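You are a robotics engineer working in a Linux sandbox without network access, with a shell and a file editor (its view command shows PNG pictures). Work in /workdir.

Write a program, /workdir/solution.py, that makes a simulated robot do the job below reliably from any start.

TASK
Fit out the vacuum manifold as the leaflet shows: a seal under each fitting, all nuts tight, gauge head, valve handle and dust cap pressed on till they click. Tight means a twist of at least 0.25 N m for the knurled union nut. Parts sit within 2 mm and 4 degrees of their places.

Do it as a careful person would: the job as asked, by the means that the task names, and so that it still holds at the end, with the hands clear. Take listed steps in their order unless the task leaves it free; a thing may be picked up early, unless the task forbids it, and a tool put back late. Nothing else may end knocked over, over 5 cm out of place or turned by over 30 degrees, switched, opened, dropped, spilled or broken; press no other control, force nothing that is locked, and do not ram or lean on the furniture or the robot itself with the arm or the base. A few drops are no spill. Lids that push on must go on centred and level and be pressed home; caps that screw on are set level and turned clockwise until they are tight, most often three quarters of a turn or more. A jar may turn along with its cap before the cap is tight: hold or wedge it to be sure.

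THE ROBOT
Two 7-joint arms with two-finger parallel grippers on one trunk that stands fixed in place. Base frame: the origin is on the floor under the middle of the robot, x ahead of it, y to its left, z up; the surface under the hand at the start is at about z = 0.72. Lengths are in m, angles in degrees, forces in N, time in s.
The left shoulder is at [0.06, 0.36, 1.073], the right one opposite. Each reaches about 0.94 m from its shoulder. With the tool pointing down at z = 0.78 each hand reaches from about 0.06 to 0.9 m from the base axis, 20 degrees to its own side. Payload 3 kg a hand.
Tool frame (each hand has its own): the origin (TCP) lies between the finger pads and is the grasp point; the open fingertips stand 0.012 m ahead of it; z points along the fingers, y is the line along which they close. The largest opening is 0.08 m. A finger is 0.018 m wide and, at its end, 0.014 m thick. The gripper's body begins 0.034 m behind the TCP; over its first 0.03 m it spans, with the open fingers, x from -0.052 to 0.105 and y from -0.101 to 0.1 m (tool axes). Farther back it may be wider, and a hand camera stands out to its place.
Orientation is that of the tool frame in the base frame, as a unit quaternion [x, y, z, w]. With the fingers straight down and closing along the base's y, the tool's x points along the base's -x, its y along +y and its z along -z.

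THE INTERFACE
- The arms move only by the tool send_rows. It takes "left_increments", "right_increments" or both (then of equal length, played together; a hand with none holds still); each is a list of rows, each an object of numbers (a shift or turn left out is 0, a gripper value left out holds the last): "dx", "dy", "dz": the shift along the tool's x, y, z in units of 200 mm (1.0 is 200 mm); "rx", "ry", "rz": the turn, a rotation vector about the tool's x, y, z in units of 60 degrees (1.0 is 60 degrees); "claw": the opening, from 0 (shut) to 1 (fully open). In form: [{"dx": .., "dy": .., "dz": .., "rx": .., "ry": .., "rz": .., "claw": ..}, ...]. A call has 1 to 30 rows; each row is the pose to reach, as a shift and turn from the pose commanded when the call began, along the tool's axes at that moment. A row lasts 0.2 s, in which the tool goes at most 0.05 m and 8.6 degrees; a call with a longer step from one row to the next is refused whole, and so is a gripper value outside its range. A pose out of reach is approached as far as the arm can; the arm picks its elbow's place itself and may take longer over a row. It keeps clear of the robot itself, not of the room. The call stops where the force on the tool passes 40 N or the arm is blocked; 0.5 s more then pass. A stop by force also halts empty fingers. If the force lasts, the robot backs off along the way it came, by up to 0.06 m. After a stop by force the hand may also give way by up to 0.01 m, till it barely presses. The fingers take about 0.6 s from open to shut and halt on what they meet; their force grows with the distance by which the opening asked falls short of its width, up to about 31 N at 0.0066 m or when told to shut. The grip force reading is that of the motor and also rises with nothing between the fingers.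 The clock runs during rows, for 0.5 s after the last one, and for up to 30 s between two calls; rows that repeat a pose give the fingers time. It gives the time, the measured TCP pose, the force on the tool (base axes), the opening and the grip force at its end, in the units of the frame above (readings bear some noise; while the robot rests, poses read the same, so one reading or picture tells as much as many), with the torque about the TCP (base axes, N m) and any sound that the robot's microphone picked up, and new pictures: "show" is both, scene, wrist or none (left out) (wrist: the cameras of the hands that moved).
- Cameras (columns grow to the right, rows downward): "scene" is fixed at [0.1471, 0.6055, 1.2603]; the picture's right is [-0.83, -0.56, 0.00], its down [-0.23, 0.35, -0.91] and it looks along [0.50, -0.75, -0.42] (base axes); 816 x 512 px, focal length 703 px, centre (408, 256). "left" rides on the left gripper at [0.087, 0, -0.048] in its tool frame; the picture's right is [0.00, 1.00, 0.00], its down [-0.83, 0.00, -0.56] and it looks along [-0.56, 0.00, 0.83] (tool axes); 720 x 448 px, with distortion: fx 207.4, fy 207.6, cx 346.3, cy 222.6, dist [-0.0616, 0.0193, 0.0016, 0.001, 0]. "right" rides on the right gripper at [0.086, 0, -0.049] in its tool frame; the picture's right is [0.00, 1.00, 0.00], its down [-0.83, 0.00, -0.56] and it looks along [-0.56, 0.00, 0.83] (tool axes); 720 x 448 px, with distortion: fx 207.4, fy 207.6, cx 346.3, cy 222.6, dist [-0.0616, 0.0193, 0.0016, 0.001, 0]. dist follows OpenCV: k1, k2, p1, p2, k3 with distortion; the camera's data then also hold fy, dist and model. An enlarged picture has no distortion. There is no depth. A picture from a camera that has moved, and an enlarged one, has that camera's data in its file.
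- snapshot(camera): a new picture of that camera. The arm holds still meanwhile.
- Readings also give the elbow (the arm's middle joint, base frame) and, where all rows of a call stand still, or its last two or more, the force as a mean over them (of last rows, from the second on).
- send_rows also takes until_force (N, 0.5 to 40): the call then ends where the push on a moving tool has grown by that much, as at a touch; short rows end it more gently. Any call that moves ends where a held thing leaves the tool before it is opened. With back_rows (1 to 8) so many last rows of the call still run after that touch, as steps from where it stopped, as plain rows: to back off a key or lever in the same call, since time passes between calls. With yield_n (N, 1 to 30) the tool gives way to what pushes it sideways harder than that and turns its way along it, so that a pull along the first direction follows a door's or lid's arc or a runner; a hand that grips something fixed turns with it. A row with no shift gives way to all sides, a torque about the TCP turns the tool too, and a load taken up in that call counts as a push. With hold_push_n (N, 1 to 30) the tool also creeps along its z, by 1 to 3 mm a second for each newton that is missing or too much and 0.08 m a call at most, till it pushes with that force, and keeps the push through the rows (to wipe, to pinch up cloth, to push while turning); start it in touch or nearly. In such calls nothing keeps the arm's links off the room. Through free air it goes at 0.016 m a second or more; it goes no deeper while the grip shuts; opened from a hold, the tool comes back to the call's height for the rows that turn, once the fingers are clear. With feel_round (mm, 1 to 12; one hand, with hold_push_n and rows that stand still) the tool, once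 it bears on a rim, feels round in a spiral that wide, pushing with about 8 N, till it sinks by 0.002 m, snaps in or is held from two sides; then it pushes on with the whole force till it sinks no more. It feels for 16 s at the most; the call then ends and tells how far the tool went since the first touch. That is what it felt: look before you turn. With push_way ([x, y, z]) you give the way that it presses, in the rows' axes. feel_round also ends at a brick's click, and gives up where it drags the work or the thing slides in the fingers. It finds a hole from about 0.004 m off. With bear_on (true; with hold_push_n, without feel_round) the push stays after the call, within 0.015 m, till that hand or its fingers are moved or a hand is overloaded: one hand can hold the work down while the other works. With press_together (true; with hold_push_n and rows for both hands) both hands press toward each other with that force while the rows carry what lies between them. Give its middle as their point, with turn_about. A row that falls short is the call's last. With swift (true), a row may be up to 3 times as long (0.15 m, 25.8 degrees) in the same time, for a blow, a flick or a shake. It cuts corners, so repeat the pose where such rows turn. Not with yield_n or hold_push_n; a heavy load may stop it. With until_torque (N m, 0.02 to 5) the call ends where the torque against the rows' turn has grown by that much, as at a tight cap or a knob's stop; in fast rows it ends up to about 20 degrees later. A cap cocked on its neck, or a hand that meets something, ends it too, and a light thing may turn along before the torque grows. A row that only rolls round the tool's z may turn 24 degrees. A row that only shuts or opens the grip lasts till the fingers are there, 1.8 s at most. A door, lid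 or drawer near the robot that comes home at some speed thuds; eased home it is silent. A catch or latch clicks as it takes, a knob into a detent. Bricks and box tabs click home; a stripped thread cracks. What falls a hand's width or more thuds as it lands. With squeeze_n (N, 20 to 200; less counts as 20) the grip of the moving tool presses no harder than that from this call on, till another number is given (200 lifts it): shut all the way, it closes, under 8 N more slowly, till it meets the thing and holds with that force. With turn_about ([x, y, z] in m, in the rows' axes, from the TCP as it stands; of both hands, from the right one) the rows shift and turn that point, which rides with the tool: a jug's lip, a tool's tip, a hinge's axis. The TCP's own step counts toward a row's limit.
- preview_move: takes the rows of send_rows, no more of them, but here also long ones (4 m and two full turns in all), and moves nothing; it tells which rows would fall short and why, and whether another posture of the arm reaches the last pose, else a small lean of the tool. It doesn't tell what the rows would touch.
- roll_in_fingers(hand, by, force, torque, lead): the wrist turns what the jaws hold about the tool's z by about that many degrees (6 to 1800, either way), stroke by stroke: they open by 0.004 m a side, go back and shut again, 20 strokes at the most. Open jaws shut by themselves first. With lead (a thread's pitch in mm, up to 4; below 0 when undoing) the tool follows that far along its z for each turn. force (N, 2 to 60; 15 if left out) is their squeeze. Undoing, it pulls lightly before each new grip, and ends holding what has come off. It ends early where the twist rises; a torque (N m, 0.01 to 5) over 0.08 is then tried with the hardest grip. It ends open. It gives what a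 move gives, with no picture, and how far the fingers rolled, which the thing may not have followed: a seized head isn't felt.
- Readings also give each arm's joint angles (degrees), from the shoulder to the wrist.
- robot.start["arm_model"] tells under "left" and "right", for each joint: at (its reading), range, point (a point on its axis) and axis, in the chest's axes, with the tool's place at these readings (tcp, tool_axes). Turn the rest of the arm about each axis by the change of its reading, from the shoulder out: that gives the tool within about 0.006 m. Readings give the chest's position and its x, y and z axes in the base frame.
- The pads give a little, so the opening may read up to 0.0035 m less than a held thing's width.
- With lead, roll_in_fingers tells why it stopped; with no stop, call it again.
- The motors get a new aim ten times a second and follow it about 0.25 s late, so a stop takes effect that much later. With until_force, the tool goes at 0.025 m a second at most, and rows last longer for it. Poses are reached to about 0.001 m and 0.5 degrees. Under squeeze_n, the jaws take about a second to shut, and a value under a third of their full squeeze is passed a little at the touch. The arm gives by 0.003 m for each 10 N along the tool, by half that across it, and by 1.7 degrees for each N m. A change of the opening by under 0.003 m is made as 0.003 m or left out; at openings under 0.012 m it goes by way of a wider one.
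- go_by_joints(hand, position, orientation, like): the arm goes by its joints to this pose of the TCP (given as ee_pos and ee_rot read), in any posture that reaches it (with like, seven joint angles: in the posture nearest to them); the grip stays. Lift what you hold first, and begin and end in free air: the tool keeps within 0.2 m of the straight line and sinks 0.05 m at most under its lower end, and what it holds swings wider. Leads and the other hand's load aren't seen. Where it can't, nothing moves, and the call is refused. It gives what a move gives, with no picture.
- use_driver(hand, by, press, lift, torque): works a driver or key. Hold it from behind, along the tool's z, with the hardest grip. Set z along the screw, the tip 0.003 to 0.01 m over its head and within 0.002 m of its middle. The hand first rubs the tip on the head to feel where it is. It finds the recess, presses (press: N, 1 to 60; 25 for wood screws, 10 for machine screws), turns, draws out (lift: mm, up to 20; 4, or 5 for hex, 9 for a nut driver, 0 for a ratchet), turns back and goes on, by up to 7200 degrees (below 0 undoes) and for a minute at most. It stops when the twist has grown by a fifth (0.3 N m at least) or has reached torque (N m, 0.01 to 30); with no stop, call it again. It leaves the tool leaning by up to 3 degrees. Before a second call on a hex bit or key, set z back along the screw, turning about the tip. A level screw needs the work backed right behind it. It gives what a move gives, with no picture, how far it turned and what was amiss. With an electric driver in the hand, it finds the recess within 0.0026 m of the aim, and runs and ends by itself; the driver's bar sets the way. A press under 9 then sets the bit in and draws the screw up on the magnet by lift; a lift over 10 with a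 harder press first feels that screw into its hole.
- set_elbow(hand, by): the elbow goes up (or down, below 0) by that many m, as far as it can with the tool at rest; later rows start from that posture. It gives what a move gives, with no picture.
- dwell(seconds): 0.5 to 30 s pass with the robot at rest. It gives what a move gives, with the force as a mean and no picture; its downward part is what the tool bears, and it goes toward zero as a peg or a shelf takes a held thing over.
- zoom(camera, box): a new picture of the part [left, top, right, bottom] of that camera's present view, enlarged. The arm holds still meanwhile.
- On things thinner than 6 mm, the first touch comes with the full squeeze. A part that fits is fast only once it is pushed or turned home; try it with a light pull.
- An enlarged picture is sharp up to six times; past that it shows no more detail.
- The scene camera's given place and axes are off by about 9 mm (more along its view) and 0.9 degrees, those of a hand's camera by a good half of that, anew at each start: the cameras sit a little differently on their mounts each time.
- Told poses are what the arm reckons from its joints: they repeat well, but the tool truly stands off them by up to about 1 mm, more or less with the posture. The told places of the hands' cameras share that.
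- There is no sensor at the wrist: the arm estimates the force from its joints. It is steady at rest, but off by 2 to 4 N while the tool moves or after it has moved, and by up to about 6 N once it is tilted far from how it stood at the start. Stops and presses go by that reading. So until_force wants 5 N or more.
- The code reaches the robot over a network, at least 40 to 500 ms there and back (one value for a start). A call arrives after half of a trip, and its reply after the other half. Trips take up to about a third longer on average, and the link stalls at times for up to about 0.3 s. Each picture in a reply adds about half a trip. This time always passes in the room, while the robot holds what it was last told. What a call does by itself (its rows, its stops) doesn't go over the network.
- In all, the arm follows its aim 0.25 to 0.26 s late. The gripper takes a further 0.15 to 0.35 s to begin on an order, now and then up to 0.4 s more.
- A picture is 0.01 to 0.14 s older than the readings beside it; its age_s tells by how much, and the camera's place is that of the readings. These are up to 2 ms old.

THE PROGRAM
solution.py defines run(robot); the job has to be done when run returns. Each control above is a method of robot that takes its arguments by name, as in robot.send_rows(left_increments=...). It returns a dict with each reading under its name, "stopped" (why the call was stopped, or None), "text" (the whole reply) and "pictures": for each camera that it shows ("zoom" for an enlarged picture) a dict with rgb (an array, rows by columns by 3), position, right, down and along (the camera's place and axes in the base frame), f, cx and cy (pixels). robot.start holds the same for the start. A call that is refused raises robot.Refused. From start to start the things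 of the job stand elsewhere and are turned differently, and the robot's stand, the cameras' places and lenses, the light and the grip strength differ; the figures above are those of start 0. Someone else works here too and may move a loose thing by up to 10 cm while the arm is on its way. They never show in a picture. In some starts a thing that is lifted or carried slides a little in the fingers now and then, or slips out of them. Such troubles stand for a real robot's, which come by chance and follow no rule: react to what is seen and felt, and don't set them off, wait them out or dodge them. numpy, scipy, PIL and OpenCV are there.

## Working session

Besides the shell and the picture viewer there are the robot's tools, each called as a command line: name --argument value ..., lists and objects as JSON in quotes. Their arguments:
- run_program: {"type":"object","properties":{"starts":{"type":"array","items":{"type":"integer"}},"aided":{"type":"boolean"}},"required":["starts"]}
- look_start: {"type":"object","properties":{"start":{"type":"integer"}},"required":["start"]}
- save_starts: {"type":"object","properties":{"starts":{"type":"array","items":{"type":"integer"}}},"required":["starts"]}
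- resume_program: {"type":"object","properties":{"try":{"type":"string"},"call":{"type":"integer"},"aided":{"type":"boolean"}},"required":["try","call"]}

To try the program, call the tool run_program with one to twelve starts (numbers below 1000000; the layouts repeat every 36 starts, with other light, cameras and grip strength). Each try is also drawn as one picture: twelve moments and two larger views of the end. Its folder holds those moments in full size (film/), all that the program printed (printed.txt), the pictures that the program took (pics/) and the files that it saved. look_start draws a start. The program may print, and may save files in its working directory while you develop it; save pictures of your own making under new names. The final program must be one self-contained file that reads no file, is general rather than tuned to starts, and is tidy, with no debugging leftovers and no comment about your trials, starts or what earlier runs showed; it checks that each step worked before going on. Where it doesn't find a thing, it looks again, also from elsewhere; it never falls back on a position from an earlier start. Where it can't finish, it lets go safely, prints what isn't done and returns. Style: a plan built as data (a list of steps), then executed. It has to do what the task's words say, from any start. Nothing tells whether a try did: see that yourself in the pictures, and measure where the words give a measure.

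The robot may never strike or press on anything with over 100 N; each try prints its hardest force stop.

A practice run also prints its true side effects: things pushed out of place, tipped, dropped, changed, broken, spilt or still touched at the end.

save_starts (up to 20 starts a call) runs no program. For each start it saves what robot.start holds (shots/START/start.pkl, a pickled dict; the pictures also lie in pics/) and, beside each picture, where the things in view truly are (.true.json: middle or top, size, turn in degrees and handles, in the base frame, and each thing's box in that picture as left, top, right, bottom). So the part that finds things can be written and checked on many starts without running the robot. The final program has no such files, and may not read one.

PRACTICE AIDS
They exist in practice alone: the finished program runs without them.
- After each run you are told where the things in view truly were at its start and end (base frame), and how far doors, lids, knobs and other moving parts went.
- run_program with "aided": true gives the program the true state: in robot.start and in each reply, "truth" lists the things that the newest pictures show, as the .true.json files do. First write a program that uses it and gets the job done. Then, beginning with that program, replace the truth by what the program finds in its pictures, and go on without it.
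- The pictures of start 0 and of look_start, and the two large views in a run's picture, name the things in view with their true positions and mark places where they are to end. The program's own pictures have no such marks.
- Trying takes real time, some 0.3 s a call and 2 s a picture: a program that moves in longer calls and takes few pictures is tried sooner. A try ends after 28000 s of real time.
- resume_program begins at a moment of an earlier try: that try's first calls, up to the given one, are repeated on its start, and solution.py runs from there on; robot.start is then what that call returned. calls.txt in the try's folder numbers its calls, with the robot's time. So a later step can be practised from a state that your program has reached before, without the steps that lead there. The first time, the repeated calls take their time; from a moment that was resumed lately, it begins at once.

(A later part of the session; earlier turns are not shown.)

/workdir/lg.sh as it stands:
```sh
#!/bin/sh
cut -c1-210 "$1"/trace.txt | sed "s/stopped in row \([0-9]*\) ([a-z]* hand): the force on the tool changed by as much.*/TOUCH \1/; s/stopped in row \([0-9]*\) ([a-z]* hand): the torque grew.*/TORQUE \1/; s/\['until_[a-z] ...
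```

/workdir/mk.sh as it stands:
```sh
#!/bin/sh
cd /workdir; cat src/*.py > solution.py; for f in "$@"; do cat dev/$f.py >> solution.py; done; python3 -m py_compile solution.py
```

```bash
cd /workdir && rm -rf src_033 && cp -r src src_033 && ./mk.sh trace && cat dev/trace.py | head -80
```

```text
# ======== DEV TRACE
import time as _time, traceback as _tb
np.set_printoptions(precision=1, suppress=True, linewidth=200)
_SHORT={'centring seal':SEAL,'sensor tube':SENSOR,'brass vent valve':VALVE,'copper hose barb':BARB,'blue blanking stub':STUB,'knurled union nut':NUT,'green gauge head':HEAD,'black valve handle':HANDLE,'red dust cap':CAP}
_S=dict(t=0,truth=[],fits=[],pic=0,call=0)
_print=print; _F=open('trace.txt','w')
def _log(*a): _print('%6.1f'%_S['t'],*a,file=_F,flush=True)
def print(*a): _log(*a); _print('%.0f'%_S['t'],*[str(x).replace('Trying to ','').replace('the ','').replace(' on port','') for x in a])
class _Robot:
    def __init__(s,r): s.r=r; s.start=r.start; s.Refused=r.Refused
    def __getattr__(s,n):
        def f(**k):
            _S['call']+=1
            try: r=getattr(s.r,n)(**k)
            except s.Refused as e: _log('   REFUSED',n,str(e)[:150]); raise
            if 'time' in r and r['time']: _S['t']=r['time']
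            if n=='zoom':
                _S['pic']+=1; t=r.get('truth') or []
                _S['truth']=t.get('things',t) if isinstance(t,dict) else t
            if n=='preview_move' and 'every row is in reach' not in r['text']: _log('  preview:',r['text'][:200].replace('\n',' '))
            if n=='go_by_joints' or n=='set_elbow': _log('   '+n,k['hand'][0],[round(q) for q in _S['j'][k['hand']+'_joint angles']],'>',[round(q) for q in r[k['hand']+'_joint angles']],r['stopped'] or '')
            if 'left_joint angles' in r: _S['j']=r
            _S['r']=r
            return r
        return f
def _true(kind,c):
    o=[o for o in _S['truth'] if _SHORT.get(o['name']) is kind]
    if not o: return ''
    o=min(o,key=lambda o:np.linalg.norm(np.array(o['centre'])-c))
    return 'err %s tilt %s'%((c-o['centre'])/MM,o['tilt'])
_locate=locate
def locate(*a,**k):
    f=_locate(*a,**k); _S['fits'].append(f); _S['fits']=_S['fits'][-20:]; return f
def _wrap(cls,name,after=None,before=None):
    g=getattr(cls,name)
    def f(*a,**k):
        if before: before(*a,**k)
        r=None
        try:
            r=g(*a,**k); return r
        finally:
            if after:
                try: after(r,*a,**k)
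                except Exception: _tb.print_exc()
    setattr(cls,name,f)
def _send(r,arm,poses,opening=None,**o):
    if not poses: return
    R=_S['r']; e=(arm.point-poses[-1].point)/MM
    if R.get('stopped') or R.get('heard') or 'until_torque' in o or (len(poses)==1 and (opening is not None or 0<arm.opening<0.047 and not arm.load and arm.opening>0.042 and arm.point[2]>0.8)) or np.linalg.norm(e)>3:
        _log('    send',arm.side[0],'n%d'%len(poses),'z %.1f'%(arm.point[2]/MM),'yaw %.0f'%arm.pose.yaw,'e',e,'f',arm.force,'tz %.2f'%arm.torque[2],'w %.1f'%(arm.opening/MM),list(o),(R.get('stopped') or '')[:105],'HEARD '+str(R['heard']) if R.get('heard') else '')
_wrap(Arm,'send',_send)
def _d(c): return '%s y%.0f l%.0f c%.1f'%(c.arm.side[0],c.pose.yaw,c.pose.lean,c.cost)
_wrap(Job,'plan_carry',lambda r,j,p,e:_log(' carry',p.kind.name,p.fit.base/MM,'ax',p.fit.axis,(_d(r[0])+' > '+('ASIDE ' if r[1].rest else '')+_d(r[1])+' held %s'%(r[0].held.centre/MM)) if r else 'NONE','call',_S['call']))
_wrap(Job,'inspect',lambda r,j,a,p:_log('  inspect #%d'%_S['pic'],['%.2f'%f.score for f in _S['fits'][-2-(p.kind.lying==90):]],p.fit and (p.fit.base/MM,round(angle_between(p.fit.axis,UP))),_true(p.kind,(p.fit or _S['fits'][-1]).centre)))
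def _ml(r,j,a):
    f=r or _S['fits'][-1]; _log('  load #%d %.2f sh %.2f'%(_S['pic'],f.score,f.share),'moved',(a.held.centre-_S['h0'].centre)/MM,'turn %.1f'%(upright_lean(a.held)-upright_lean(_S['h0'])),_true(a.load.kind,f.centre))
_wrap(Job,'measure_load',_ml,lambda j,a:_S.update(h0=a.held))
_wrap(Job,'line_up',lambda r,j,a,g,ro,pile,*x:_log('  pile #%d %.2f sh %.2f'%(_S['pic'],_S['fits'][-1].score,_S['fits'][-1].share),(_S['fits'][-1].base-pile.base)/MM,r and 'seat z %.1f'%(r.pose.point[2]/MM)))
def _cf(r,j,a,port):
    f=_S['fits'][-1]; _log('  confirm #%d %.2f sh %.2f'%(_S['pic'],f.score,f.share),(f.centre-_S['c0'].fit0.centre)/MM,'tilt %.1f'%angle_between(f.axis,UP),_true(_S['c0'].kind,f.centre))
def _cf0(j,a,port): p=j.bench.stacks[port][-1]; p.fit0=p.fit; _S['c0']=p
_wrap(Job,'confirm',_cf,_cf0)
_wrap(Job,'survey',lambda r,j:_log(' survey',j.bench and (j.bench.ports[[0,3]]/MM).ravel(),[a.camera.mount*[1e3,1e3,1e3,10,10,10] for a in j.arms],'missing',j.bench and [p.kind.name for p in j.bench.missing()],'cpu %.0f'%_time.process_time()))
_wrap(Job,'search',lambda r,j:_log(' searched; missing',[p.kind.name for p in j.bench.missing()],'pic',_S['pic']))
import pickle as _pk
_wrap(Job,'survey',lambda r,j:_pk.dump(dict(P=j.bench.ports,fixed=j.bench.fixed,strange=j.bench.strange,parts=[(p.kind.name,p.fit.base,p.fit.axis,p.fit.score) for p in j.bench.loose()]),open('bench.pkl','wb')))
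def _rc0(j,v): _S['before']=[(p,p.fit) for p in j.bench.loose()]; _S['fits']=[]
_wrap(Job,'recheck',lambda r,j,v:_log('  recheck #%d'%_S['pic'],['%.2f/%.1f'%(f.score,f.share) for f in _S['fits'] if f.score<0.4],[(p.kind.name,f.base/MM,_true(p.kind,f.centre)) for p,f in _S['before'] if not p.fit]),_rc0)
_identify=identify
def identify(b,v,**k):
    miss=b.missing(); _identify(b,v,**k)
    if 0<len(miss)<15: _log('  recognised',list(k),[(p.kind.name,p.fit.base/MM,p.fit.axis,'%.2f'%p.fit.score,_true(p.kind,p.fit.centre)) for p in miss if p.fit])
_wrap(Wrench,'strain',lambda r,w:_log('  strain %.2f'%r))
_wrap(Job,'tighten',lambda r,j,k,port:_log('  turned',j.bench.fitted(k,port) and j.bench.fitted(k,port).turned))
_wrap(Arm,'travel',lambda r,a,g,*x:abs(a.joints[2])>40 and _log('   wound',a.side[0],[round(q) for q in a.joints],g.point/MM,'y%.0f l%.0f'%(g.yaw,g.lean)))
_wrap(Step,'do',None,lambda s,j:_log('STEP',s.text,'call',_S['call']))
_run=run
def run(robot):
```

run_program --starts '[90,91,92,93,94,95,96,97,98,99,100,101]' --aided true

```text
start 90: the program ran to its end; ended at 1012 s after 619 calls; force stops 2, the hardest at 40 N; side effects: none; picture: runs/034_start90/film.png
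truly, at the start (base frame, m): centring seal middle [0.756, 0.016, 0.726], turned -170.0 degrees; sensor tube middle [0.585, 0.135, 0.747], turned -154.0 degrees; centring seal middle [0.597, -0.139, 0.726], turned 173.0 degrees; brass vent valve middle [0.552, -0.024, 0.744], turned 75.0 degrees; centring seal middle [0.391, 0.176, 0.726], turned 138.0 degrees; copper hose barb middle [0.536, 0.065, 0.747], turned 110.0 degrees; centring seal middle [0.749, -0.087, 0.726], turned -114.0 degrees; blue blanking stub middle [0.464, -0.28, 0.737], turned 53.0 degrees; knurled union nut middle [0.543, -0.398, 0.731], turned 138.0 degrees; knurled union nut middle [0.457, -0.168, 0.731], turned -96.0 degrees; knurled union nut middle [0.45, -0.434, 0.731], turned -109.0 degrees; knurled union nut middle [0.658, -0.458, 0.731], turned 79.0 degrees; green gauge head middle [0.568, -0.234, 0.742], turned -2.0 degrees; black valve handle middle [0.697, 0.108, 0.727], turned 28.0 degrees; red dust cap middle [0.621, 0.183, 0.73], turned -13.0 degrees; black grooved roller middle [0.555, 0.302, 0.74], turned -90.0 degrees
truly, at the end (base frame, m): centring seal middle [0.675, -0.11, 0.798], turned 180.0 degrees; sensor tube middle [0.676, -0.033, 0.827], turned -162.0 degrees; centring seal middle [0.675, -0.267, 0.798], turned 174.0 degrees; brass vent valve middle [0.676, -0.111, 0.824], turned 51.0 degrees; centring seal middle [0.675, -0.033, 0.798], turned 28.0 degrees; copper hose barb middle [0.675, -0.189, 0.827], turned -37.0 degrees; centring seal middle [0.675, -0.189, 0.798], turned -114.0 degrees; blue blanking stub middle [0.675, -0.267, 0.817], turned 53.0 degrees; knurled union nut middle [0.675, -0.111, 0.799], turned -59.0 degrees; knurled union nut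 middle [0.675, -0.033, 0.799], turned 23.0 degrees; knurled union nut middle [0.675, -0.189, 0.799], turned 11.0 degrees; knurled union nut middle [0.675, -0.267, 0.799], turned -80.0 degrees; green gauge head middle [0.676, -0.033, 0.862], turned -2.0 degrees; black valve handle middle [0.676, -0.111, 0.844], turned 28.0 degrees; red dust cap middle [0.675, -0.189, 0.848], turned -73.0 degrees; black grooved roller middle [0.555, 0.47, 0.74], turned -90.0 degrees
1012 The manifold is fitted out.

start 91: the program ran to its end; ended at 1113 s after 676 calls; force stops 0; side effects: none; picture: runs/034_start91/film.png
truly, at the start (base frame, m): centring seal middle [0.573, 0.058, 0.726], turned -26.0 degrees; sensor tube middle [0.75, 0.049, 0.747], turned -158.0 degrees; centring seal middle [0.572, -0.185, 0.726], turned -57.0 degrees; brass vent valve middle [0.631, -0.607, 0.744], turned 10.0 degrees; centring seal middle [0.534, -0.092, 0.726], turned 149.0 degrees; copper hose barb middle [0.632, 0.014, 0.747], turned -12.0 degrees; centring seal middle [0.505, -0.294, 0.726], turned -157.0 degrees; blue blanking stub middle [0.512, -0.426, 0.737], turned 127.0 degrees; knurled union nut middle [0.737, -0.473, 0.731], turned -75.0 degrees; knurled union nut middle [0.594, -0.286, 0.731], turned -47.0 degrees; knurled union nut middle [0.468, -0.137, 0.731], turned -107.0 degrees; knurled union nut middle [0.589, -0.485, 0.731], turned -154.0 degrees; green gauge head middle [0.571, -0.594, 0.742], turned 107.0 degrees; black valve handle middle [0.581, 0.126, 0.727], turned 94.0 degrees; red dust cap middle [0.8, -0.144, 0.73], turned 76.0 degrees
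truly, at the end (base frame, m): centring seal middle [0.725, -0.082, 0.798], turned -148.0 degrees; sensor tube middle [0.725, -0.082, 0.827], turned -64.0 degrees; centring seal middle [0.725, -0.239, 0.798], turned 153.0 degrees; brass vent valve middle [0.726, -0.161, 0.824], turned -24.0 degrees; centring seal middle [0.725, -0.161, 0.798], turned 128.0 degrees; copper hose barb middle [0.725, -0.238, 0.827], turned 107.0 degrees; centring seal middle [0.726, -0.316, 0.798], turned -157.0 degrees; blue blanking stub middle [0.726, -0.317, 0.817], turned 126.0 degrees; knurled union nut middle [0.725, -0.239, 0.799], turned 72.0 degrees; knurled union nut middle [0.725, -0.161, 0.799], turned 120.0 degrees; knurled union nut middle [0.725, -0.083, 0.799], turned -9.0 degrees; knurled union nut middle [0.725, -0.317, 0.799], turned 25.0 degrees; green gauge head middle [0.725, -0.082, 0.862], turned 107.0 degrees; black valve handle middle [0.726, -0.161, 0.844], turned 124.0 degrees; red dust cap middle [0.725, -0.238, 0.848], turned 86.0 degrees; black grooved roller middle [0.605, 0.42, 0.74], turned -90.0 degrees
1113 The manifold is fitted out.

start 92: the program ran to its end; ended at 1406 s after 738 calls; force stops 0; side effects: none; picture: runs/034_start92/film.png
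truly, at the start (base frame, m): centring seal middle [0.549, -0.085, 0.726], turned -109.0 degrees; sensor tube middle [0.463, -0.197, 0.747], turned 72.0 degrees; centring seal middle [0.441, 0.08, 0.726], turned 68.0 degrees; brass vent valve middle [0.578, -0.212, 0.744], turned -34.0 degrees; centring seal middle [0.618, 0.049, 0.726], turned -61.0 degrees; copper hose barb middle [0.703, 0.175, 0.747], turned -122.0 degrees; centring seal middle [0.482, -0.057, 0.726], turned 124.0 degrees; blue blanking stub middle [0.405, -0.236, 0.737], turned -5.0 degrees; knurled union nut middle [0.643, -0.197, 0.731], turned 9.0 degrees; knurled union nut middle [0.67, -0.435, 0.731], turned 73.0 degrees; knurled union nut middle [0.483, -0.474, 0.731], turned -32.0 degrees; knurled union nut middle [0.842, -0.423, 0.731], turned 112.0 degrees; green gauge head middle [0.615, -0.129, 0.742], turned -68.0 degrees; black valve handle middle [0.789, -0.163, 0.727], turned -56.0 degrees; red dust cap middle [0.753, 0.151, 0.73], turned 88.0 degrees; black grooved roller middle [0.605, 0.302, 0.74], turned -90.0 degrees
truly, at the end (base frame, m): centring seal middle [0.725, -0.267, 0.798], turned -108.0 degrees; sensor tube middle [0.726, -0.032, 0.827], turned 152.0 degrees; centring seal middle [0.725, -0.033, 0.798], turned 100.0 degrees; brass vent valve middle [0.726, -0.111, 0.824], turned -69.0 degrees; centring seal middle [0.726, -0.111, 0.798], turned -70.0 degrees; copper hose barb middle [0.726, -0.189, 0.827], turned 167.0 degrees; centring seal middle [0.725, -0.189, 0.798], turned 65.0 degrees; blue blanking stub middle [0.726, -0.267, 0.817], turned -26.0 degrees; knurled union nut middle [0.725, -0.033, 0.799], turned 145.0 degrees; knurled union nut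 middle [0.725, -0.189, 0.799], turned -137.0 degrees; knurled union nut middle [0.725, -0.267, 0.799], turned 157.0 degrees; knurled union nut middle [0.725, -0.111, 0.799], turned -90.0 degrees; green gauge head middle [0.726, -0.032, 0.862], turned -68.0 degrees; black valve handle middle [0.726, -0.111, 0.844], turned -5.0 degrees; red dust cap middle [0.726, -0.189, 0.848], turned 78.0 degrees; black grooved roller middle [0.605, 0.47, 0.74], turned -90.0 degrees
172 set seal GAUGE: seal is not where it was.
434 set hose barb PUMP: hose barb slipped out of left hand.
500 set hose barb PUMP: hose barb lies otherwise than it seemed.
908 set union nut PUMP: union nut slipped out of right hand.
1406 The manifold is fitted out.

start 93: the program ran to its end; ended at 1947 s after 926 calls; force stops 1, the hardest at 40 N; side effects: none; picture: runs/034_start93/film.png
truly, at the start (base frame, m): centring seal middle [0.693, 0.102, 0.726], turned 70.0 degrees; sensor tube middle [0.526, -0.158, 0.747], turned -16.0 degrees; centring seal middle [0.581, 0.073, 0.726], turned 140.0 degrees; brass vent valve middle [0.483, -0.262, 0.744], turned -175.0 degrees; centring seal middle [0.757, 0.056, 0.726], turned -153.0 degrees; copper hose barb middle [0.779, 0.121, 0.747], turned -155.0 degrees; centring seal middle [0.895, 0.117, 0.726], turned -63.0 degrees; blue blanking stub middle [0.524, -0.338, 0.737], turned -174.0 degrees; knurled union nut middle [0.417, -0.117, 0.731], turned 19.0 degrees; knurled union nut middle [0.759, -0.426, 0.731], turned 56.0 degrees; knurled union nut middle [0.55, -0.276, 0.731], turned -1.0 degrees; knurled union nut middle [0.428, -0.426, 0.731], turned 75.0 degrees; green gauge head middle [0.597, -0.2, 0.742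], turned -44.0 degrees; black valve handle middle [0.539, 0.229, 0.727], turned 146.0 degrees; red dust cap middle [0.552, -0.029, 0.73], turned -94.0 degrees; black grooved roller middle [0.555, 0.302, 0.74], turned -90.0 degrees
truly, at the end (base frame, m): centring seal middle [0.675, -0.033, 0.798], turned 100.0 degrees; sensor tube middle [0.675, -0.033, 0.827], turned -157.0 degrees; centring seal middle [0.675, -0.189, 0.798], turned 115.0 degrees; brass vent valve middle [0.676, -0.111, 0.824], turned -175.0 degrees; centring seal middle [0.676, -0.111, 0.798], turned 179.0 degrees; copper hose barb middle [0.675, -0.189, 0.827], turned 117.0 degrees; centring seal middle [0.675, -0.266, 0.798], turned -89.0 degrees; blue blanking stub middle [0.676, -0.266, 0.817], turned 82.0 degrees; knurled union nut middle [0.675, -0.033, 0.799], turned 176.0 degrees; knurled union nut middle [0.675, -0.267, 0.799], turned -104.0 degrees; knurled union nut middle [0.675, -0.111, 0.799], turned -175.0 degrees; knurled union nut middle [0.675, -0.189, 0.799], turned -124.0 degrees; green gauge head middle [0.675, -0.033, 0.862], turned -44.0 degrees; black valve handle middle [0.676, -0.111, 0.844], turned -64.0 degrees; red dust cap middle [0.675, -0.189, 0.848], turned -94.0 degrees; black grooved roller middle [0.555, 0.47, 0.74], turned -90.0 degrees
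183 set seal VENT: seal slipped out of right hand.
360 set seal SPARE: sensor tube is not where it was.
428 set seal SPARE: sensor tube slipped out of left hand.
679 set seal SPARE: sensor tube lies otherwise than it seemed.
772 set seal SPARE: sensor tube lies otherwise than it seemed.
1056 set blanking stub SPARE: blanking stub slipped out of right hand.
1267 set union nut VENT: union nut slipped out of right hand.
1947 The manifold is fitted out.

start 94: the program ran to its end; ended at 1218 s after 632 calls; force stops 0; side effects: none; picture: runs/034_start94/film.png
truly, at the start (base frame, m): centring seal middle [0.802, 0.169, 0.726], turned 83.0 degrees; sensor tube middle [0.473, -0.248, 0.747], turned -63.0 degrees; centring seal middle [0.614, -0.291, 0.727], turned 47.0 degrees; brass vent valve middle [0.768, -0.424, 0.744], turned -76.0 degrees; centring seal middle [0.465, -0.049, 0.726], turned 121.0 degrees; copper hose barb middle [0.683, 0.133, 0.747], turned -34.0 degrees; centring seal middle [0.443, -0.336, 0.726], turned 155.0 degrees; blue blanking stub middle [0.539, -0.209, 0.737], turned 58.0 degrees; knurled union nut middle [0.536, 0.059, 0.731], turned -36.0 degrees; knurled union nut middle [0.544, -0.279, 0.731], turned 126.0 degrees; knurled union nut middle [0.451, -0.131, 0.731], turned -23.0 degrees; knurled union nut middle [0.55, -0.404, 0.731], turned 165.0 degrees; green gauge head middle [0.696, -0.391, 0.742], turned 180.0 degrees; black valve handle middle [0.552, -0.119, 0.727], turned -117.0 degrees; red dust cap middle [0.715, 0.069, 0.73], turned 6.0 degrees; black grooved roller middle [0.555, 0.302, 0.74], turned -90.0 degrees
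truly, at the end (base frame, m): centring seal middle [0.675, -0.033, 0.798], turned -40.0 degrees; sensor tube middle [0.676, -0.033, 0.827], turned -52.0 degrees; centring seal middle [0.675, -0.188, 0.798], turned 68.0 degrees; brass vent valve middle [0.676, -0.111, 0.824], turned 138.0 degrees; centring seal middle [0.675, -0.111, 0.798], turned -8.0 degrees; copper hose barb middle [0.676, -0.188, 0.827], turned 99.0 degrees; centring seal middle [0.675, -0.267, 0.798], turned 143.0 degrees; blue blanking stub middle [0.675, -0.267, 0.817], turned 58.0 degrees; knurled union nut middle [0.675, -0.033, 0.799], turned 77.0 degrees; knurled union nut middle [0.675, -0.189, 0.799], turned -114.0 degrees; knurled union nut middle [0.675, -0.111, 0.799], turned 131.0 degrees; knurled union nut middle [0.675, -0.267, 0.799], turned 0.0 degrees; green gauge head middle [0.676, -0.033, 0.862], turned -160.0 degrees; black valve handle middle [0.676, -0.111, 0.844], turned -76.0 degrees; red dust cap middle [0.676, -0.188, 0.848], turned -14.0 degrees; black grooved roller middle [0.555, 0.47, 0.74], turned -90.0 degrees
1218 The manifold is fitted out.

start 95: the program ran to its end; ended at 1011 s after 619 calls; force stops 1, the hardest at 40 N; side effects: none; picture: runs/034_start95/film.png
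truly, at the start (base frame, m): centring seal middle [0.363, -0.104, 0.726], turned 166.0 degrees; sensor tube middle [0.587, -0.125, 0.747], turned -96.0 degrees; centring seal middle [0.493, -0.252, 0.726], turned 179.0 degrees; brass vent valve middle [0.529, -0.306, 0.744], turned -86.0 degrees; centring seal middle [0.525, -0.184, 0.726], turned 43.0 degrees; copper hose barb middle [0.733, -0.157, 0.747], turned 174.0 degrees; centring seal middle [0.833, 0.052, 0.726], turned 57.0 degrees; blue blanking stub middle [0.709, -0.595, 0.737], turned 156.0 degrees; knurled union nut middle [0.512, -0.372, 0.731], turned 106.0 degrees; knurled union nut middle [0.534, -0.522, 0.731], turned -21.0 degrees; knurled union nut middle [0.878, -0.507, 0.731], turned 21.0 degrees; knurled union nut middle [0.67, -0.67, 0.731], turned 146.0 degrees; green gauge head middle [0.42, -0.461, 0.742], turned 78.0 degrees; black valve handle middle [0.56, 0.078, 0.727], turned 48.0 degrees; red dust cap middle [0.654, -0.053, 0.73], turned 71.0 degrees; black grooved roller middle [0.555, 0.202, 0.74], turned -90.0 degrees
truly, at the end (base frame, m): centring seal middle [0.676, -0.211, 0.798], turned -1.0 degrees; sensor tube middle [0.675, -0.132, 0.827], turned -169.0 degrees; centring seal middle [0.675, -0.367, 0.798], turned 180.0 degrees; brass vent valve middle [0.676, -0.211, 0.824], turned -99.0 degrees; centring seal middle [0.675, -0.288, 0.798], turned -146.0 degrees; copper hose barb middle [0.675, -0.288, 0.827], turned 121.0 degrees; centring seal middle [0.675, -0.133, 0.798], turned 23.0 degrees; blue blanking stub middle [0.675, -0.367, 0.817], turned 156.0 degrees; knurled union nut middle [0.675, -0.133, 0.799], turned -162.0 degrees; knurled union nut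 middle [0.675, -0.289, 0.799], turned 96.0 degrees; knurled union nut middle [0.675, -0.211, 0.799], turned 171.0 degrees; knurled union nut middle [0.675, -0.367, 0.799], turned -24.0 degrees; green gauge head middle [0.675, -0.132, 0.862], turned -12.0 degrees; black valve handle middle [0.676, -0.211, 0.844], turned 56.0 degrees; red dust cap middle [0.675, -0.288, 0.849], turned -69.0 degrees; black grooved roller middle [0.555, 0.37, 0.74], turned -90.0 degrees
1011 The manifold is fitted out.

start 96: the program ran to its end; ended at 1620 s after 849 calls; force stops 1, the hardest at 41 N; side effects: none; picture: runs/034_start96/film.png
truly, at the start (base frame, m): centring seal middle [0.668, 0.094, 0.726], turned -136.0 degrees; sensor tube middle [0.855, -0.218, 0.747], turned 80.0 degrees; centring seal middle [0.643, -0.192, 0.726], turned 132.0 degrees; brass vent valve middle [0.826, -0.461, 0.744], turned -79.0 degrees; centring seal middle [0.692, -0.131, 0.726], turned 176.0 degrees; copper hose barb middle [0.841, 0.027, 0.747], turned -73.0 degrees; centring seal middle [0.674, -0.013, 0.726], turned -66.0 degrees; blue blanking stub middle [0.702, -0.425, 0.737], turned -55.0 degrees; knurled union nut middle [0.599, -0.427, 0.731], turned -148.0 degrees; knurled union nut middle [0.527, -0.501, 0.731], turned 83.0 degrees; knurled union nut middle [0.835, -0.561, 0.731], turned 125.0 degrees; knurled union nut middle [0.661, -0.295, 0.731], turned 31.0 degrees; green gauge head middle [0.666, -0.627, 0.742], turned -112.0 degrees; black valve handle middle [0.546, -0.194, 0.727], turned -95.0 degrees; red dust cap middle [0.578, 0.09, 0.73], turned -81.0 degrees; black grooved roller middle [0.655, 0.202, 0.74], turned -90.0 degrees
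truly, at the end (base frame, m): centring seal middle [0.775, -0.133, 0.798], turned 81.0 degrees; sensor tube middle [0.776, -0.133, 0.827], turned 29.0 degrees; centring seal middle [0.776, -0.289, 0.798], turned -125.0 degrees; brass vent valve middle [0.775, -0.211, 0.824], turned -82.0 degrees; centring seal middle [0.775, -0.367, 0.798], turned -173.0 degrees; copper hose barb middle [0.776, -0.289, 0.827], turned -59.0 degrees; centring seal middle [0.775, -0.211, 0.798], turned -70.0 degrees; blue blanking stub middle [0.776, -0.367, 0.817], turned -56.0 degrees; knurled union nut middle [0.775, -0.211, 0.799], turned -3.0 degrees; knurled union nut middle [0.775, -0.289, 0.799], turned -179.0 degrees; knurled union nut middle [0.775, -0.367, 0.799], turned -29.0 degrees; knurled union nut middle [0.775, -0.133, 0.799], turned 151.0 degrees; green gauge head middle [0.776, -0.133, 0.862], turned -112.0 degrees; black valve handle middle [0.775, -0.211, 0.844], turned -56.0 degrees; red dust cap middle [0.776, -0.289, 0.848], turned -91.0 degrees; black grooved roller middle [0.655, 0.37, 0.74], turned -90.0 degrees
162 set seal GAUGE: seal slipped out of right hand.
295 set seal PUMP: seal sits askew PUMP.
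310 set seal PUMP: right arm was stopped on its way.
490 set hose barb PUMP: hose barb slipped out of right hand.
562 set hose barb PUMP: hose barb slipped out of right hand.
632 set hose barb PUMP: hose barb lies otherwise than it seemed.
651 set hose barb PUMP: hose barb slipped out of right hand.
703 set hose barb PUMP: hose barb lies otherwise than it seemed.
723 set hose barb PUMP: hose barb slipped out of right hand.
1282 set union nut SPARE: union nut slipped out of right hand.
1620 The manifold is fitted out.

start 97: the program ran to its end; ended at 1056 s after 632 calls; force stops 0; side effects: none; picture: runs/034_start97/film.png
truly, at the start (base frame, m): centring seal middle [0.55, -0.155, 0.726], turned -44.0 degrees; sensor tube middle [0.539, -0.05, 0.747], turned -135.0 degrees; centring seal middle [0.689, 0.101, 0.726], turned 107.0 degrees; brass vent valve middle [0.562, -0.257, 0.744], turned -78.0 degrees; centring seal middle [0.808, 0.169, 0.726], turned -75.0 degrees; copper hose barb middle [0.697, 0.191, 0.747], turned 81.0 degrees; centring seal middle [0.81, 0.232, 0.726], turned 30.0 degrees; blue blanking stub middle [0.516, -0.416, 0.737], turned 2.0 degrees; knurled union nut middle [0.399, -0.223, 0.731], turned 51.0 degrees; knurled union nut middle [0.484, 0.055, 0.731], turned 169.0 degrees; knurled union nut middle [0.517, -0.512, 0.731], turned 163.0 degrees; knurled union nut middle [0.69, -0.418, 0.731], turned 48.0 degrees; green gauge head middle [0.579, -0.323, 0.742], turned -21.0 degrees; black valve handle middle [0.628, 0.149, 0.727], turned 128.0 degrees; red dust cap middle [0.584, 0.04, 0.73], turned -58.0 degrees; black grooved roller middle [0.555, 0.302, 0.74], turned -90.0 degrees
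truly, at the end (base frame, m): centring seal middle [0.675, -0.267, 0.798], turned -77.0 degrees; sensor tube middle [0.676, -0.033, 0.827], turned 14.0 degrees; centring seal middle [0.675, -0.19, 0.798], turned -18.0 degrees; brass vent valve middle [0.676, -0.111, 0.824], turned -61.0 degrees; centring seal middle [0.675, -0.111, 0.798], turned -74.0 degrees; copper hose barb middle [0.675, -0.19, 0.827], turned -64.0 degrees; centring seal middle [0.675, -0.033, 0.798], turned -81.0 degrees; blue blanking stub middle [0.675, -0.267, 0.817], turned 2.0 degrees; knurled union nut middle [0.675, -0.111, 0.799], turned -141.0 degrees; knurled union nut middle [0.675, -0.033, 0.799], turned -83.0 degrees; knurled union nut middle [0.675, -0.267, 0.799], turned 3.0 degrees; knurled union nut middle [0.675, -0.189, 0.799], turned -152.0 degrees; green gauge head middle [0.676, -0.033, 0.862], turned -20.0 degrees; black valve handle middle [0.676, -0.111, 0.844], turned 89.0 degrees; red dust cap middle [0.675, -0.19, 0.849], turned -58.0 degrees; black grooved roller middle [0.555, 0.47, 0.74], turned -90.0 degrees
912 set gauge head GAUGE: gauge head slipped out of right hand.
1056 The manifold is fitted out.

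start 98: the program ran to its end; ended at 1171 s after 698 calls; force stops 1, the hardest at 40 N; side effects: none; picture: runs/034_start98/film.png
truly, at the start (base frame, m): centring seal middle [0.497, -0.141, 0.726], turned -144.0 degrees; sensor tube middle [0.571, 0.045, 0.747], turned -90.0 degrees; centring seal middle [0.754, 0.026, 0.726], turned -175.0 degrees; brass vent valve middle [0.615, -0.096, 0.744], turned -148.0 degrees; centring seal middle [0.598, 0.147, 0.726], turned 9.0 degrees; copper hose barb middle [0.706, 0.213, 0.747], turned -9.0 degrees; centring seal middle [0.633, -0.272, 0.726], turned 164.0 degrees; blue blanking stub middle [0.553, -0.234, 0.737], turned -100.0 degrees; knurled union nut middle [0.426, -0.395, 0.731], turned -123.0 degrees; knurled union nut middle [0.711, -0.407, 0.731], turned 30.0 degrees; knurled union nut middle [0.558, -0.321, 0.731], turned -67.0 degrees; knurled union nut middle [0.789, -0.47, 0.731], turned 18.0 degrees; green gauge head middle [0.697, -0.486, 0.742], turned -104.0 degrees; black valve handle middle [0.735, 0.086, 0.727], turned -45.0 degrees; red dust cap middle [0.639, 0.012, 0.73], turned 160.0 degrees; black grooved roller middle [0.605, 0.302, 0.74], turned -90.0 degrees
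truly, at the end (base frame, m): centring seal middle [0.726, -0.111, 0.798], turned 180.0 degrees; sensor tube middle [0.726, -0.033, 0.827], turned 62.0 degrees; centring seal middle [0.726, -0.266, 0.798], turned 169.0 degrees; brass vent valve middle [0.726, -0.111, 0.824], turned 146.0 degrees; centring seal middle [0.725, -0.033, 0.798], turned -55.0 degrees; copper hose barb middle [0.726, -0.189, 0.827], turned -54.0 degrees; centring seal middle [0.726, -0.189, 0.798], turned -109.0 degrees; blue blanking stub middle [0.726, -0.266, 0.817], turned -100.0 degrees; knurled union nut middle [0.725, -0.111, 0.799], turned 53.0 degrees; knurled union nut middle [0.725, -0.189, 0.799], turned 147.0 degrees; knurled union nut middle [0.725, -0.033, 0.799], turned 41.0 degrees; knurled union nut middle [0.725, -0.267, 0.799], turned -147.0 degrees; green gauge head middle [0.726, -0.033, 0.862], turned -104.0 degrees; black valve handle middle [0.726, -0.111, 0.844], turned -55.0 degrees; red dust cap middle [0.726, -0.189, 0.848], turned 160.0 degrees; black grooved roller middle [0.605, 0.47, 0.74], turned -90.0 degrees
1171 The manifold is fitted out.

start 99: the program ran to its end; ended at 1243 s after 750 calls; force stops 0; side effects: none; picture: runs/034_start99/film.png
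truly, at the start (base frame, m): centring seal middle [0.707, 0.04, 0.726], turned -123.0 degrees; sensor tube middle [0.819, 0.146, 0.747], turned -42.0 degrees; centring seal middle [0.485, -0.102, 0.726], turned 153.0 degrees; brass vent valve middle [0.516, -0.447, 0.744], turned 4.0 degrees; centring seal middle [0.544, 0.205, 0.726], turned 165.0 degrees; copper hose barb middle [0.58, 0.012, 0.747], turned -84.0 degrees; centring seal middle [0.507, -0.227, 0.726], turned -94.0 degrees; blue blanking stub middle [0.575, -0.263, 0.737], turned -137.0 degrees; knurled union nut middle [0.593, -0.188, 0.731], turned -143.0 degrees; knurled union nut middle [0.521, -0.02, 0.731], turned -82.0 degrees; knurled union nut middle [0.746, -0.425, 0.731], turned 166.0 degrees; knurled union nut middle [0.63, -0.443, 0.731], turned -162.0 degrees; green gauge head middle [0.653, -0.368, 0.742], turned 26.0 degrees; black valve handle middle [0.655, 0.109, 0.727], turned 100.0 degrees; red dust cap middle [0.554, -0.112, 0.73], turned -57.0 degrees; black grooved roller middle [0.555, 0.302, 0.74], turned -90.0 degrees
truly, at the end (base frame, m): centring seal middle [0.675, -0.111, 0.798], turned -155.0 degrees; sensor tube middle [0.676, -0.032, 0.827], turned 21.0 degrees; centring seal middle [0.676, -0.189, 0.798], turned -157.0 degrees; brass vent valve middle [0.675, -0.111, 0.824], turned -1.0 degrees; centring seal middle [0.676, -0.033, 0.798], turned 103.0 degrees; copper hose barb middle [0.676, -0.189, 0.827], turned 32.0 degrees; centring seal middle [0.675, -0.267, 0.798], turned -94.0 degrees; blue blanking stub middle [0.675, -0.267, 0.817], turned -136.0 degrees; knurled union nut middle [0.675, -0.111, 0.799], turned 27.0 degrees; knurled union nut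 middle [0.675, -0.033, 0.799], turned 64.0 degrees; knurled union nut middle [0.675, -0.189, 0.799], turned -77.0 degrees; knurled union nut middle [0.675, -0.267, 0.799], turned 6.0 degrees; green gauge head middle [0.676, -0.032, 0.862], turned -5.0 degrees; black valve handle middle [0.675, -0.111, 0.844], turned 80.0 degrees; red dust cap middle [0.676, -0.189, 0.849], turned -80.0 degrees; black grooved roller middle [0.555, 0.47, 0.74], turned -90.0 degrees
272 set sensor tube GAUGE: sensor tube slipped out of left hand.
380 set sensor tube GAUGE: sensor tube lies otherwise than it seemed.
1121 set dust cap PUMP: dust cap slipped out of right hand.
1164 set dust cap PUMP: dust cap lies otherwise than it seemed.
1243 The manifold is fitted out.

start 100: the program ran to its end; ended at 1156 s after 537 calls; force stops 0; side effects: none; picture: runs/034_start100/film.png
truly, at the start (base frame, m): centring seal middle [0.797, 0.173, 0.726], turned 86.0 degrees; sensor tube middle [0.663, 0.115, 0.747], turned 122.0 degrees; centring seal middle [0.424, 0.1, 0.726], turned -158.0 degrees; brass vent valve middle [0.58, -0.403, 0.744], turned -161.0 degrees; centring seal middle [0.539, -0.017, 0.726], turned 119.0 degrees; copper hose barb middle [0.601, 0.082, 0.747], turned -142.0 degrees; centring seal middle [0.588, 0.179, 0.726], turned 125.0 degrees; blue blanking stub middle [0.526, -0.308, 0.737], turned -128.0 degrees; knurled union nut middle [0.47, -0.15, 0.731], turned 173.0 degrees; knurled union nut middle [0.549, -0.145, 0.731], turned 85.0 degrees; knurled union nut middle [0.702, -0.53, 0.731], turned 34.0 degrees; knurled union nut middle [0.726, -0.396, 0.731], turned 153.0 degrees; green gauge head middle [0.739, -0.313,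 0.742], turned 60.0 degrees; black valve handle middle [0.521, 0.054, 0.727], turned 126.0 degrees; red dust cap middle [0.59, -0.086, 0.73], turned -92.0 degrees; black grooved roller middle [0.555, 0.302, 0.74], turned -90.0 degrees
truly, at the end (base frame, m): centring seal middle [0.675, -0.111, 0.798], turned 89.0 degrees; sensor tube middle [0.676, -0.033, 0.827], turned 5.0 degrees; centring seal middle [0.675, -0.189, 0.798], turned 9.0 degrees; brass vent valve middle [0.675, -0.111, 0.824], turned 168.0 degrees; centring seal middle [0.676, -0.267, 0.798], turned 95.0 degrees; copper hose barb middle [0.676, -0.188, 0.827], turned 104.0 degrees; centring seal middle [0.675, -0.033, 0.798], turned -126.0 degrees; blue blanking stub middle [0.676, -0.266, 0.817], turned -124.0 degrees; knurled union nut middle [0.675, -0.111, 0.799], turned -53.0 degrees; knurled union nut middle [0.675, -0.033, 0.799], turned -133.0 degrees; knurled union nut middle [0.675, -0.448, 0.731], turned 52.0 degrees; knurled union nut middle [0.675, -0.189, 0.799], turned -34.0 degrees; green gauge head middle [0.739, -0.313, 0.742], turned 60.0 degrees; black valve handle middle [0.521, 0.054, 0.727], turned 126.0 degrees; red dust cap middle [0.59, -0.086, 0.73], turned -92.0 degrees; black grooved roller middle [0.555, 0.47, 0.74], turned -90.0 degrees
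172 set seal VENT: seal is not where it was.
922 set union nut SPARE: union nut slipped out of right hand.
938 set union nut SPARE: no hand gets at union nut.
952 set union nut SPARE: no hand gets at union nut.
964 set union nut SPARE: no hand gets at union nut.
983 set union nut SPARE: no hand gets at union nut.
1009 set union nut SPARE: union nut is not where it was.
1050 set union nut SPARE: union nut is not where it was.
1077 set union nut SPARE: union nut is not where it was.
1092 set union nut SPARE: no hand gets at union nut.
1103 set union nut SPARE: no hand gets at union nut.
1122 set union nut SPARE: no hand gets at union nut.
1146 set union nut SPARE: union nut is not where it was.
1156 Not done: set union nut SPARE; tighten union nut SPARE; set gauge head GAUGE; press home gauge head GAUGE; set valve handle VENT; press home valve handle VENT; set dust cap PUMP; press home dust cap PUMP.

start 101: the program ran to its end; ended at 1128 s after 694 calls; force stops 1, the hardest at 40 N; side effects: none; picture: runs/034_start101/film.png
truly, at the start (base frame, m): centring seal middle [0.534, 0.252, 0.726], turned 150.0 degrees; sensor tube middle [0.7, 0.161, 0.747], turned -70.0 degrees; centring seal middle [0.645, 0.055, 0.726], turned -50.0 degrees; brass vent valve middle [0.491, -0.508, 0.744], turned -68.0 degrees; centring seal middle [0.481, 0.019, 0.726], turned 111.0 degrees; copper hose barb middle [0.729, 0.084, 0.747], turned -64.0 degrees; centring seal middle [0.792, 0.162, 0.726], turned -67.0 degrees; blue blanking stub middle [0.703, -0.387, 0.737], turned -124.0 degrees; knurled union nut middle [0.446, -0.133, 0.731], turned -146.0 degrees; knurled union nut middle [0.537, -0.173, 0.731], turned -139.0 degrees; knurled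 union nut middle [0.802, -0.45, 0.731], turned -9.0 degrees; knurled union nut middle [0.556, -0.302, 0.731], turned -53.0 degrees; green gauge head middle [0.628, -0.459, 0.742], turned 67.0 degrees; black valve handle middle [0.489, 0.125, 0.727], turned -25.0 degrees; red dust cap middle [0.575, -0.112, 0.73], turned 82.0 degrees; black grooved roller middle [0.555, 0.302, 0.74], turned -90.0 degrees
truly, at the end (base frame, m): centring seal middle [0.675, -0.033, 0.798], turned 50.0 degrees; sensor tube middle [0.676, -0.033, 0.827], turned -112.0 degrees; centring seal middle [0.675, -0.189, 0.798], turned 21.0 degrees; brass vent valve middle [0.676, -0.111, 0.824], turned -84.0 degrees; centring seal middle [0.675, -0.267, 0.798], turned 103.0 degrees; copper hose barb middle [0.675, -0.188, 0.827], turned -123.0 degrees; centring seal middle [0.675, -0.111, 0.798], turned -19.0 degrees; blue blanking stub middle [0.675, -0.267, 0.817], turned -103.0 degrees; knurled union nut middle [0.675, -0.033, 0.799], turned -30.0 degrees; knurled union nut middle [0.675, -0.111, 0.799], turned 28.0 degrees; knurled union nut middle [0.675, -0.267, 0.799], turned 174.0 degrees; knurled union nut middle [0.675, -0.189, 0.799], turned 91.0 degrees; green gauge head middle [0.676, -0.033, 0.862], turned 66.0 degrees; black valve handle middle [0.676, -0.111, 0.844], turned -65.0 degrees; red dust cap middle [0.675, -0.188, 0.848], turned 81.0 degrees; black grooved roller middle [0.555, 0.47, 0.74], turned -90.0 degrees
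174 set seal VENT: seal sits askew VENT.
398 set hose barb PUMP: hose barb slipped out of right hand.
1128 The manifold is fitted out.
```

```bash
cd /workdir && ./lg.sh runs/034_start100 | grep -v 'preview:\|set_elbow\|joints\|wound' | awk '$1>895' | head -120
```

```text
 905.2 recheck #79 []
 905.2 carry union nut [700.9 -528.1 720. ] ax [0. 0. 1.] r y0 l0 c0.0 > r y40 l-0 c0.1 held [0. 0. 3.6] call 457
 910.0 inspect #80 ['0.66', '0.29', '0.67'] (([701.3, -527.5, 719.8]), 0) err [-0.7 2.5 0.2] tilt 0
 916.7 send r n1 z 735.3 yaw 0 e [0.5 -0.2 0.5] f [-0.4 -1.2 2. ] tz 0.09 w 45.6 
 921.5 send r n15 z 821.3 yaw 13 e [73. -179. -37.] f [-2.2 -3.3 2. ] tz 0.07 w 31.9 stopped in row 4 (right hand): the held thing left the tool; the commanded pose is now the measured one 
 921.5 Trying to set the union nut on port SPARE: the union nut slipped out of the right hand.
 923.2 send r n1 z 821.3 yaw 13 e [-0.6 0. 0. ] f [-0.9 -2.9 2. ] tz -0.01 w 42.0 
 923.2 STEP set the union nut on port SPARE call 466
 926.7 recheck #81 []
 926.7 recognised ['plainly'] [('union nut', ([822.3, -780.3, 742.7]), ([0.7, 0.7, 0. ]), '0.54', 'err [155.8 -324.7 11.7] tilt 0')]
 926.7 searched; missing pic 81
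 938.4 recheck #82 ['0.11/1.0'] [('union nut', ([822.3, -780.3, 742.7]), 'err [155.8 -324.7 11.7] tilt 0')]
 938.4 recognised ['plainly'] [('union nut', ([854.7, -903.1, 742.7]), ([0.5, 0.8, 0. ]), '0.52', 'err [185.7 -445.5 11.7] tilt 0')]
 938.4 searched; missing pic 82
 938.4 carry union nut [854.7 -903.1 742.7] ax [0.5 0.8 0. ] NONE call 470
 938.4 fished union nut False
 938.4 Trying to set the union nut on port SPARE: no hand gets at the union nut.
 938.4 STEP set the union nut on port SPARE call 470
 945.7 recheck #83 []
 945.7 recognised ['plainly'] [('union nut', ([759.9, -789.9, 742.7]), ([-0.3, 1. , 0. ]), '0.58', 'err [82. -330.9 11.7] tilt 0')]
 945.7 searched; missing pic 83
 951.6 recheck #84 ['0.10/1.0'] [('union nut', ([759.9, -789.9, 742.7]), 'err [82. -330.9 11.7] tilt 0')]
 951.6 recognised ['plainly'] [('union nut', ([865.4, -928.5, 742.7]), ([0.5, 0.9, 0. ]), '0.51', 'err [195.7 -470.4 11.7] tilt 0')]
 951.6 searched; missing pic 84
 951.6 carry union nut [865.4 -928.5 742.7] ax [0.5 0.9 0. ] NONE call 474
 951.6 fished union nut False
 951.6 Trying to set the union nut on port SPARE: no hand gets at the union nut.
 951.6 STEP set the union nut on port SPARE call 474
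 959.2 recheck #85 []
 959.2 recognised ['plainly'] [('union nut', ([721.1, -758.8, 742.7]), ([0.3, -1. , 0. ]), '0.65', 'err [49.3 -321.8 11.7] tilt 0')]
 959.2 searched; missing pic 85
 964.5 recheck #86 ['0.20/1.0'] [('union nut', ([721.1, -758.8, 742.7]), 'err [49.3 -321.8 11.7] tilt 0')]
 964.5 recognised ['plainly'] [('union nut', ([814.4, -897.9, 742.7]), ([0.5, 0.9, 0. ]), '0.53', 'err [144.8 -439.9 11.7] tilt 0')]
 964.5 searched; missing pic 86
 964.5 carry union nut [814.4 -897.9 742.7] ax [0.5 0.9 0. ] NONE call 478
 964.5 fished union nut False
 964.5 Trying to set the union nut on port SPARE: no hand gets at the union nut.
 964.5 STEP set the union nut on port SPARE call 478
 972.3 recheck #87 []
 972.3 recognised ['plainly'] [('union nut', ([716.6, -761. , 742.7]), ([0.3, -1. , 0. ]), '0.63', 'err [44.8 -324. 11.7] tilt 0')]
 972.3 searched; missing pic 87
 978.2 recheck #88 ['0.21/1.0'] [('union nut', ([716.6, -761. , 742.7]), 'err [44.8 -324. 11.7] tilt 0')]
 978.2 recognised ['plainly'] 
 983.4 recheck #89 []
 983.4 recognised ['plainly'] [('union nut', ([858.1, -923.3, 742.7]), ([0.5, 0.9, 0. ]), '0.51', 'err [188.5 -465.3 11.7] tilt 0')]
 983.4 searched; missing pic 89
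 983.4 carry union nut [858.1 -923.3 742.7] ax [0.5 0.9 0. ] NONE call 484
 983.4 fished union nut False
 983.4 Trying to set the union nut on port SPARE: no hand gets at the union nut.
 983.4 STEP set the union nut on port SPARE call 484
 990.9 recheck #90 []
 990.9 recognised ['plainly'] [('union nut', ([754.8, -796.3, 742.7]), ([-0.3, 1. , 0. ]), '0.57', 'err [76.7 -337.3 11.7] tilt 0')]
 990.9 searched; missing pic 90
 996.5 recheck #91 ['0.19/1.0'] [('union nut', ([754.8, -796.3, 742.7]), 'err [76.7 -337.3 11.7] tilt 0')]
 996.5 recognised ['plainly'] [('union nut', ([762. , -781.2, 742.7]), ([-0.2, 1. , 0. ]), '0.54', 'err [84.6 -322.1 11.7] tilt 0')]
 996.5 searched; missing pic 91
 996.5 carry union nut [762. -781.2 742.7] ax [-0.2 1. 0. ] r y-78 l36 c1.8 > ASIDE r y50 l-52 c3.9 held [-0.5 0. 3.4] call 489
1008.7 inspect #92 ['0.03', '0.04', '0.05'] None err [94.8 -311.9 7.4] tilt 0
1008.7 Trying to set the union nut on port SPARE: the union nut is not where it was.
1008.7 STEP set the union nut on port SPARE call 491
1017.6 recheck #93 []
1017.6 recognised ['plainly'] 
1027.3 recheck #94 []
1027.3 recognised ['plainly'] [('union nut', ([761.3, -768.3, 742.7]), ([0., 1., 0.]), '0.66', 'err [86.4 -308.9 11.7] tilt 0')]
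1027.3 searched; missing pic 94
1039.3 recheck #95 ['0.29/1.0'] 
1039.3 carry union nut [761.3 -768.3 742.7] ax [0. 1. 0.] r y-90 l36 c1.8 > ASIDE r y-30 l-54 c3.8 held [-6.1 -0. 7.5] call 501
1050.0 inspect #96 ['0.04', '0.03', '0.04'] None err [95.6 -302.3 13.6] tilt 0
1050.0 Trying to set the union nut on port SPARE: the union nut is not where it was.
1050.0 STEP set the union nut on port SPARE call 503
1058.9 recheck #97 []
1058.9 recognised ['plainly'] [('union nut', ([820.2, -888. , 742.7]), ([0.5, 0.9, 0. ]), '0.53', 'err [150.9 -430.2 11.7] tilt 0')]
1058.9 searched; missing pic 97
1068.0 recheck #98 ['0.10/1.0'] [('union nut', ([820.2, -888. , 742.7]), 'err [150.9 -430.2 11.7] tilt 0')]
1068.0 recognised ['plainly'] [('union nut', ([717.1, -761. , 742.7]), ([0.3, -1. , 0. ]), '0.62', 'err [45.3 -323.9 11.7] tilt 0')]
1068.0 searched; missing pic 98
1068.0 carry union nut [717.1 -761. 742.7] ax [0.3 -1. 0. ] r y-74 l28 c1.7 > ASIDE r y30 l28 c10.4 held [0.5 -0. 2.7] call 510
1076.9 inspect #99 ['0.07', '0.07', '0.07'] None err [50.5 -318.5 14.9] tilt 0
1076.9 Trying to set the union nut on port SPARE: the union nut is not where it was.
1076.9 STEP set the union nut on port SPARE call 512
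1083.6 recheck #100 []
1083.6 recognised ['plainly'] [('union nut', ([819.9, -856.2, 742.7]), ([-0.5, -0.9, 0. ]), '0.49', 'err [139.8 -418.4 11.7] tilt 0')]
1083.6 searched; missing pic 100
1092.4 recheck #101 ['0.23/1.0'] 
1092.4 carry union nut [819.9 -856.2 742.7] ax [-0.5 -0.9 0. ] NONE call 517
1092.4 fished union nut False
1092.4 Trying to set the union nut on port SPARE: no hand gets at the union nut.
1092.4 STEP set the union nut on port SPARE call 517
1097.2 recheck #102 []
1097.2 recognised ['plainly'] [('union nut', ([760. , -791.1, 742.7]), ([-0.3, 1. , 0. ]), '0.53', 'err [82.1 -332.1 11.7] tilt 0')]
1097.2 searched; missing pic 102
1103.2 recheck #103 ['0.14/1.0'] [('union nut', ([760. , -791.1, 742.7]), 'err [82.1 -332.1 11.7] tilt 0')]
1103.2 recognised ['plainly'] [('union nut', ([810.8, -901.3, 742.7]), ([0.4, 0.9, 0. ]), '0.51', 'err [140.9 -443.1 11.7] tilt 0')]
1103.2 searched; missing pic 103
1103.2 carry union nut [810.8 -901.3 742.7] ax [0.4 0.9 0. ] NONE call 521
1103.2 fished union nut False
1103.2 Trying to set the union nut on port SPARE: no hand gets at the union nut.
1103.2 STEP set the union nut on port SPARE call 521
1110.8 recheck #104 []
1110.8 recognised ['plainly'] [('union nut', ([740.5, -755.7, 742.7]), ([0.3, -1. , 0. ]), '0.57', 'err [68.7 -318.6 11.7] tilt 0')]
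1110.8 searched; missing pic 104
1117.1 recheck #105 ['0.16/1.0'] [('union nut', ([740.5, -755.7, 742.7]), 'err [68.7 -318.6 11.7] tilt 0')]
1117.1 recognised ['plainly'] 
1122.3 recheck #106 []
1122.3 recognised ['plainly'] [('union nut', ([809.4, -887.2, 742.7]), ([0.5, 0.9, 0. ]), '0.53', 'err [140. -429.3 11.7] tilt 0')]
1122.3 searched; missing pic 106
1122.3 carry union nut [809.4 -887.2 742.7] ax [0.5 0.9 0. ] NONE call 527
1122.3 fished union nut False
1122.3 Trying to set the union nut on port SPARE: no hand gets at the union nut.
1122.3 STEP set the union nut on port SPARE call 527
1129.4 recheck #107 []
1129.4 recognised ['plainly'] [('union nut', ([729.7, -779.8, 742.7]), ([-0.3, 1. , 0. ]), '0.52', 'err [51.6 -320.8 11.7] tilt 0')]
1129.4 searched; missing pic 107
1135.5 recheck #108 ['0.26/1.0'] 
1135.5 carry union nut [729.7 -779.8 742.7] ax [-0.3 1. 0. ] r y-74 l36 c1.6 > ASIDE r y-40 l-54 c3.8 held [-3.7 -0. 8.7] call 532
1145.9 inspect #109 ['0.06', '0.08', '0.09'] None err [63.6 -312.7 6.9] tilt 0
1145.9 Trying to set the union nut on port SPARE: the union nut is not where it was.
1155.7 Not done: set the union nut on port SPARE; tighten the union nut on port SPARE; set the gauge head on port GAUGE; press home the gauge head on port GAUGE; set the valve handle on port VENT; press home th
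1155.7 END cpu 162
```

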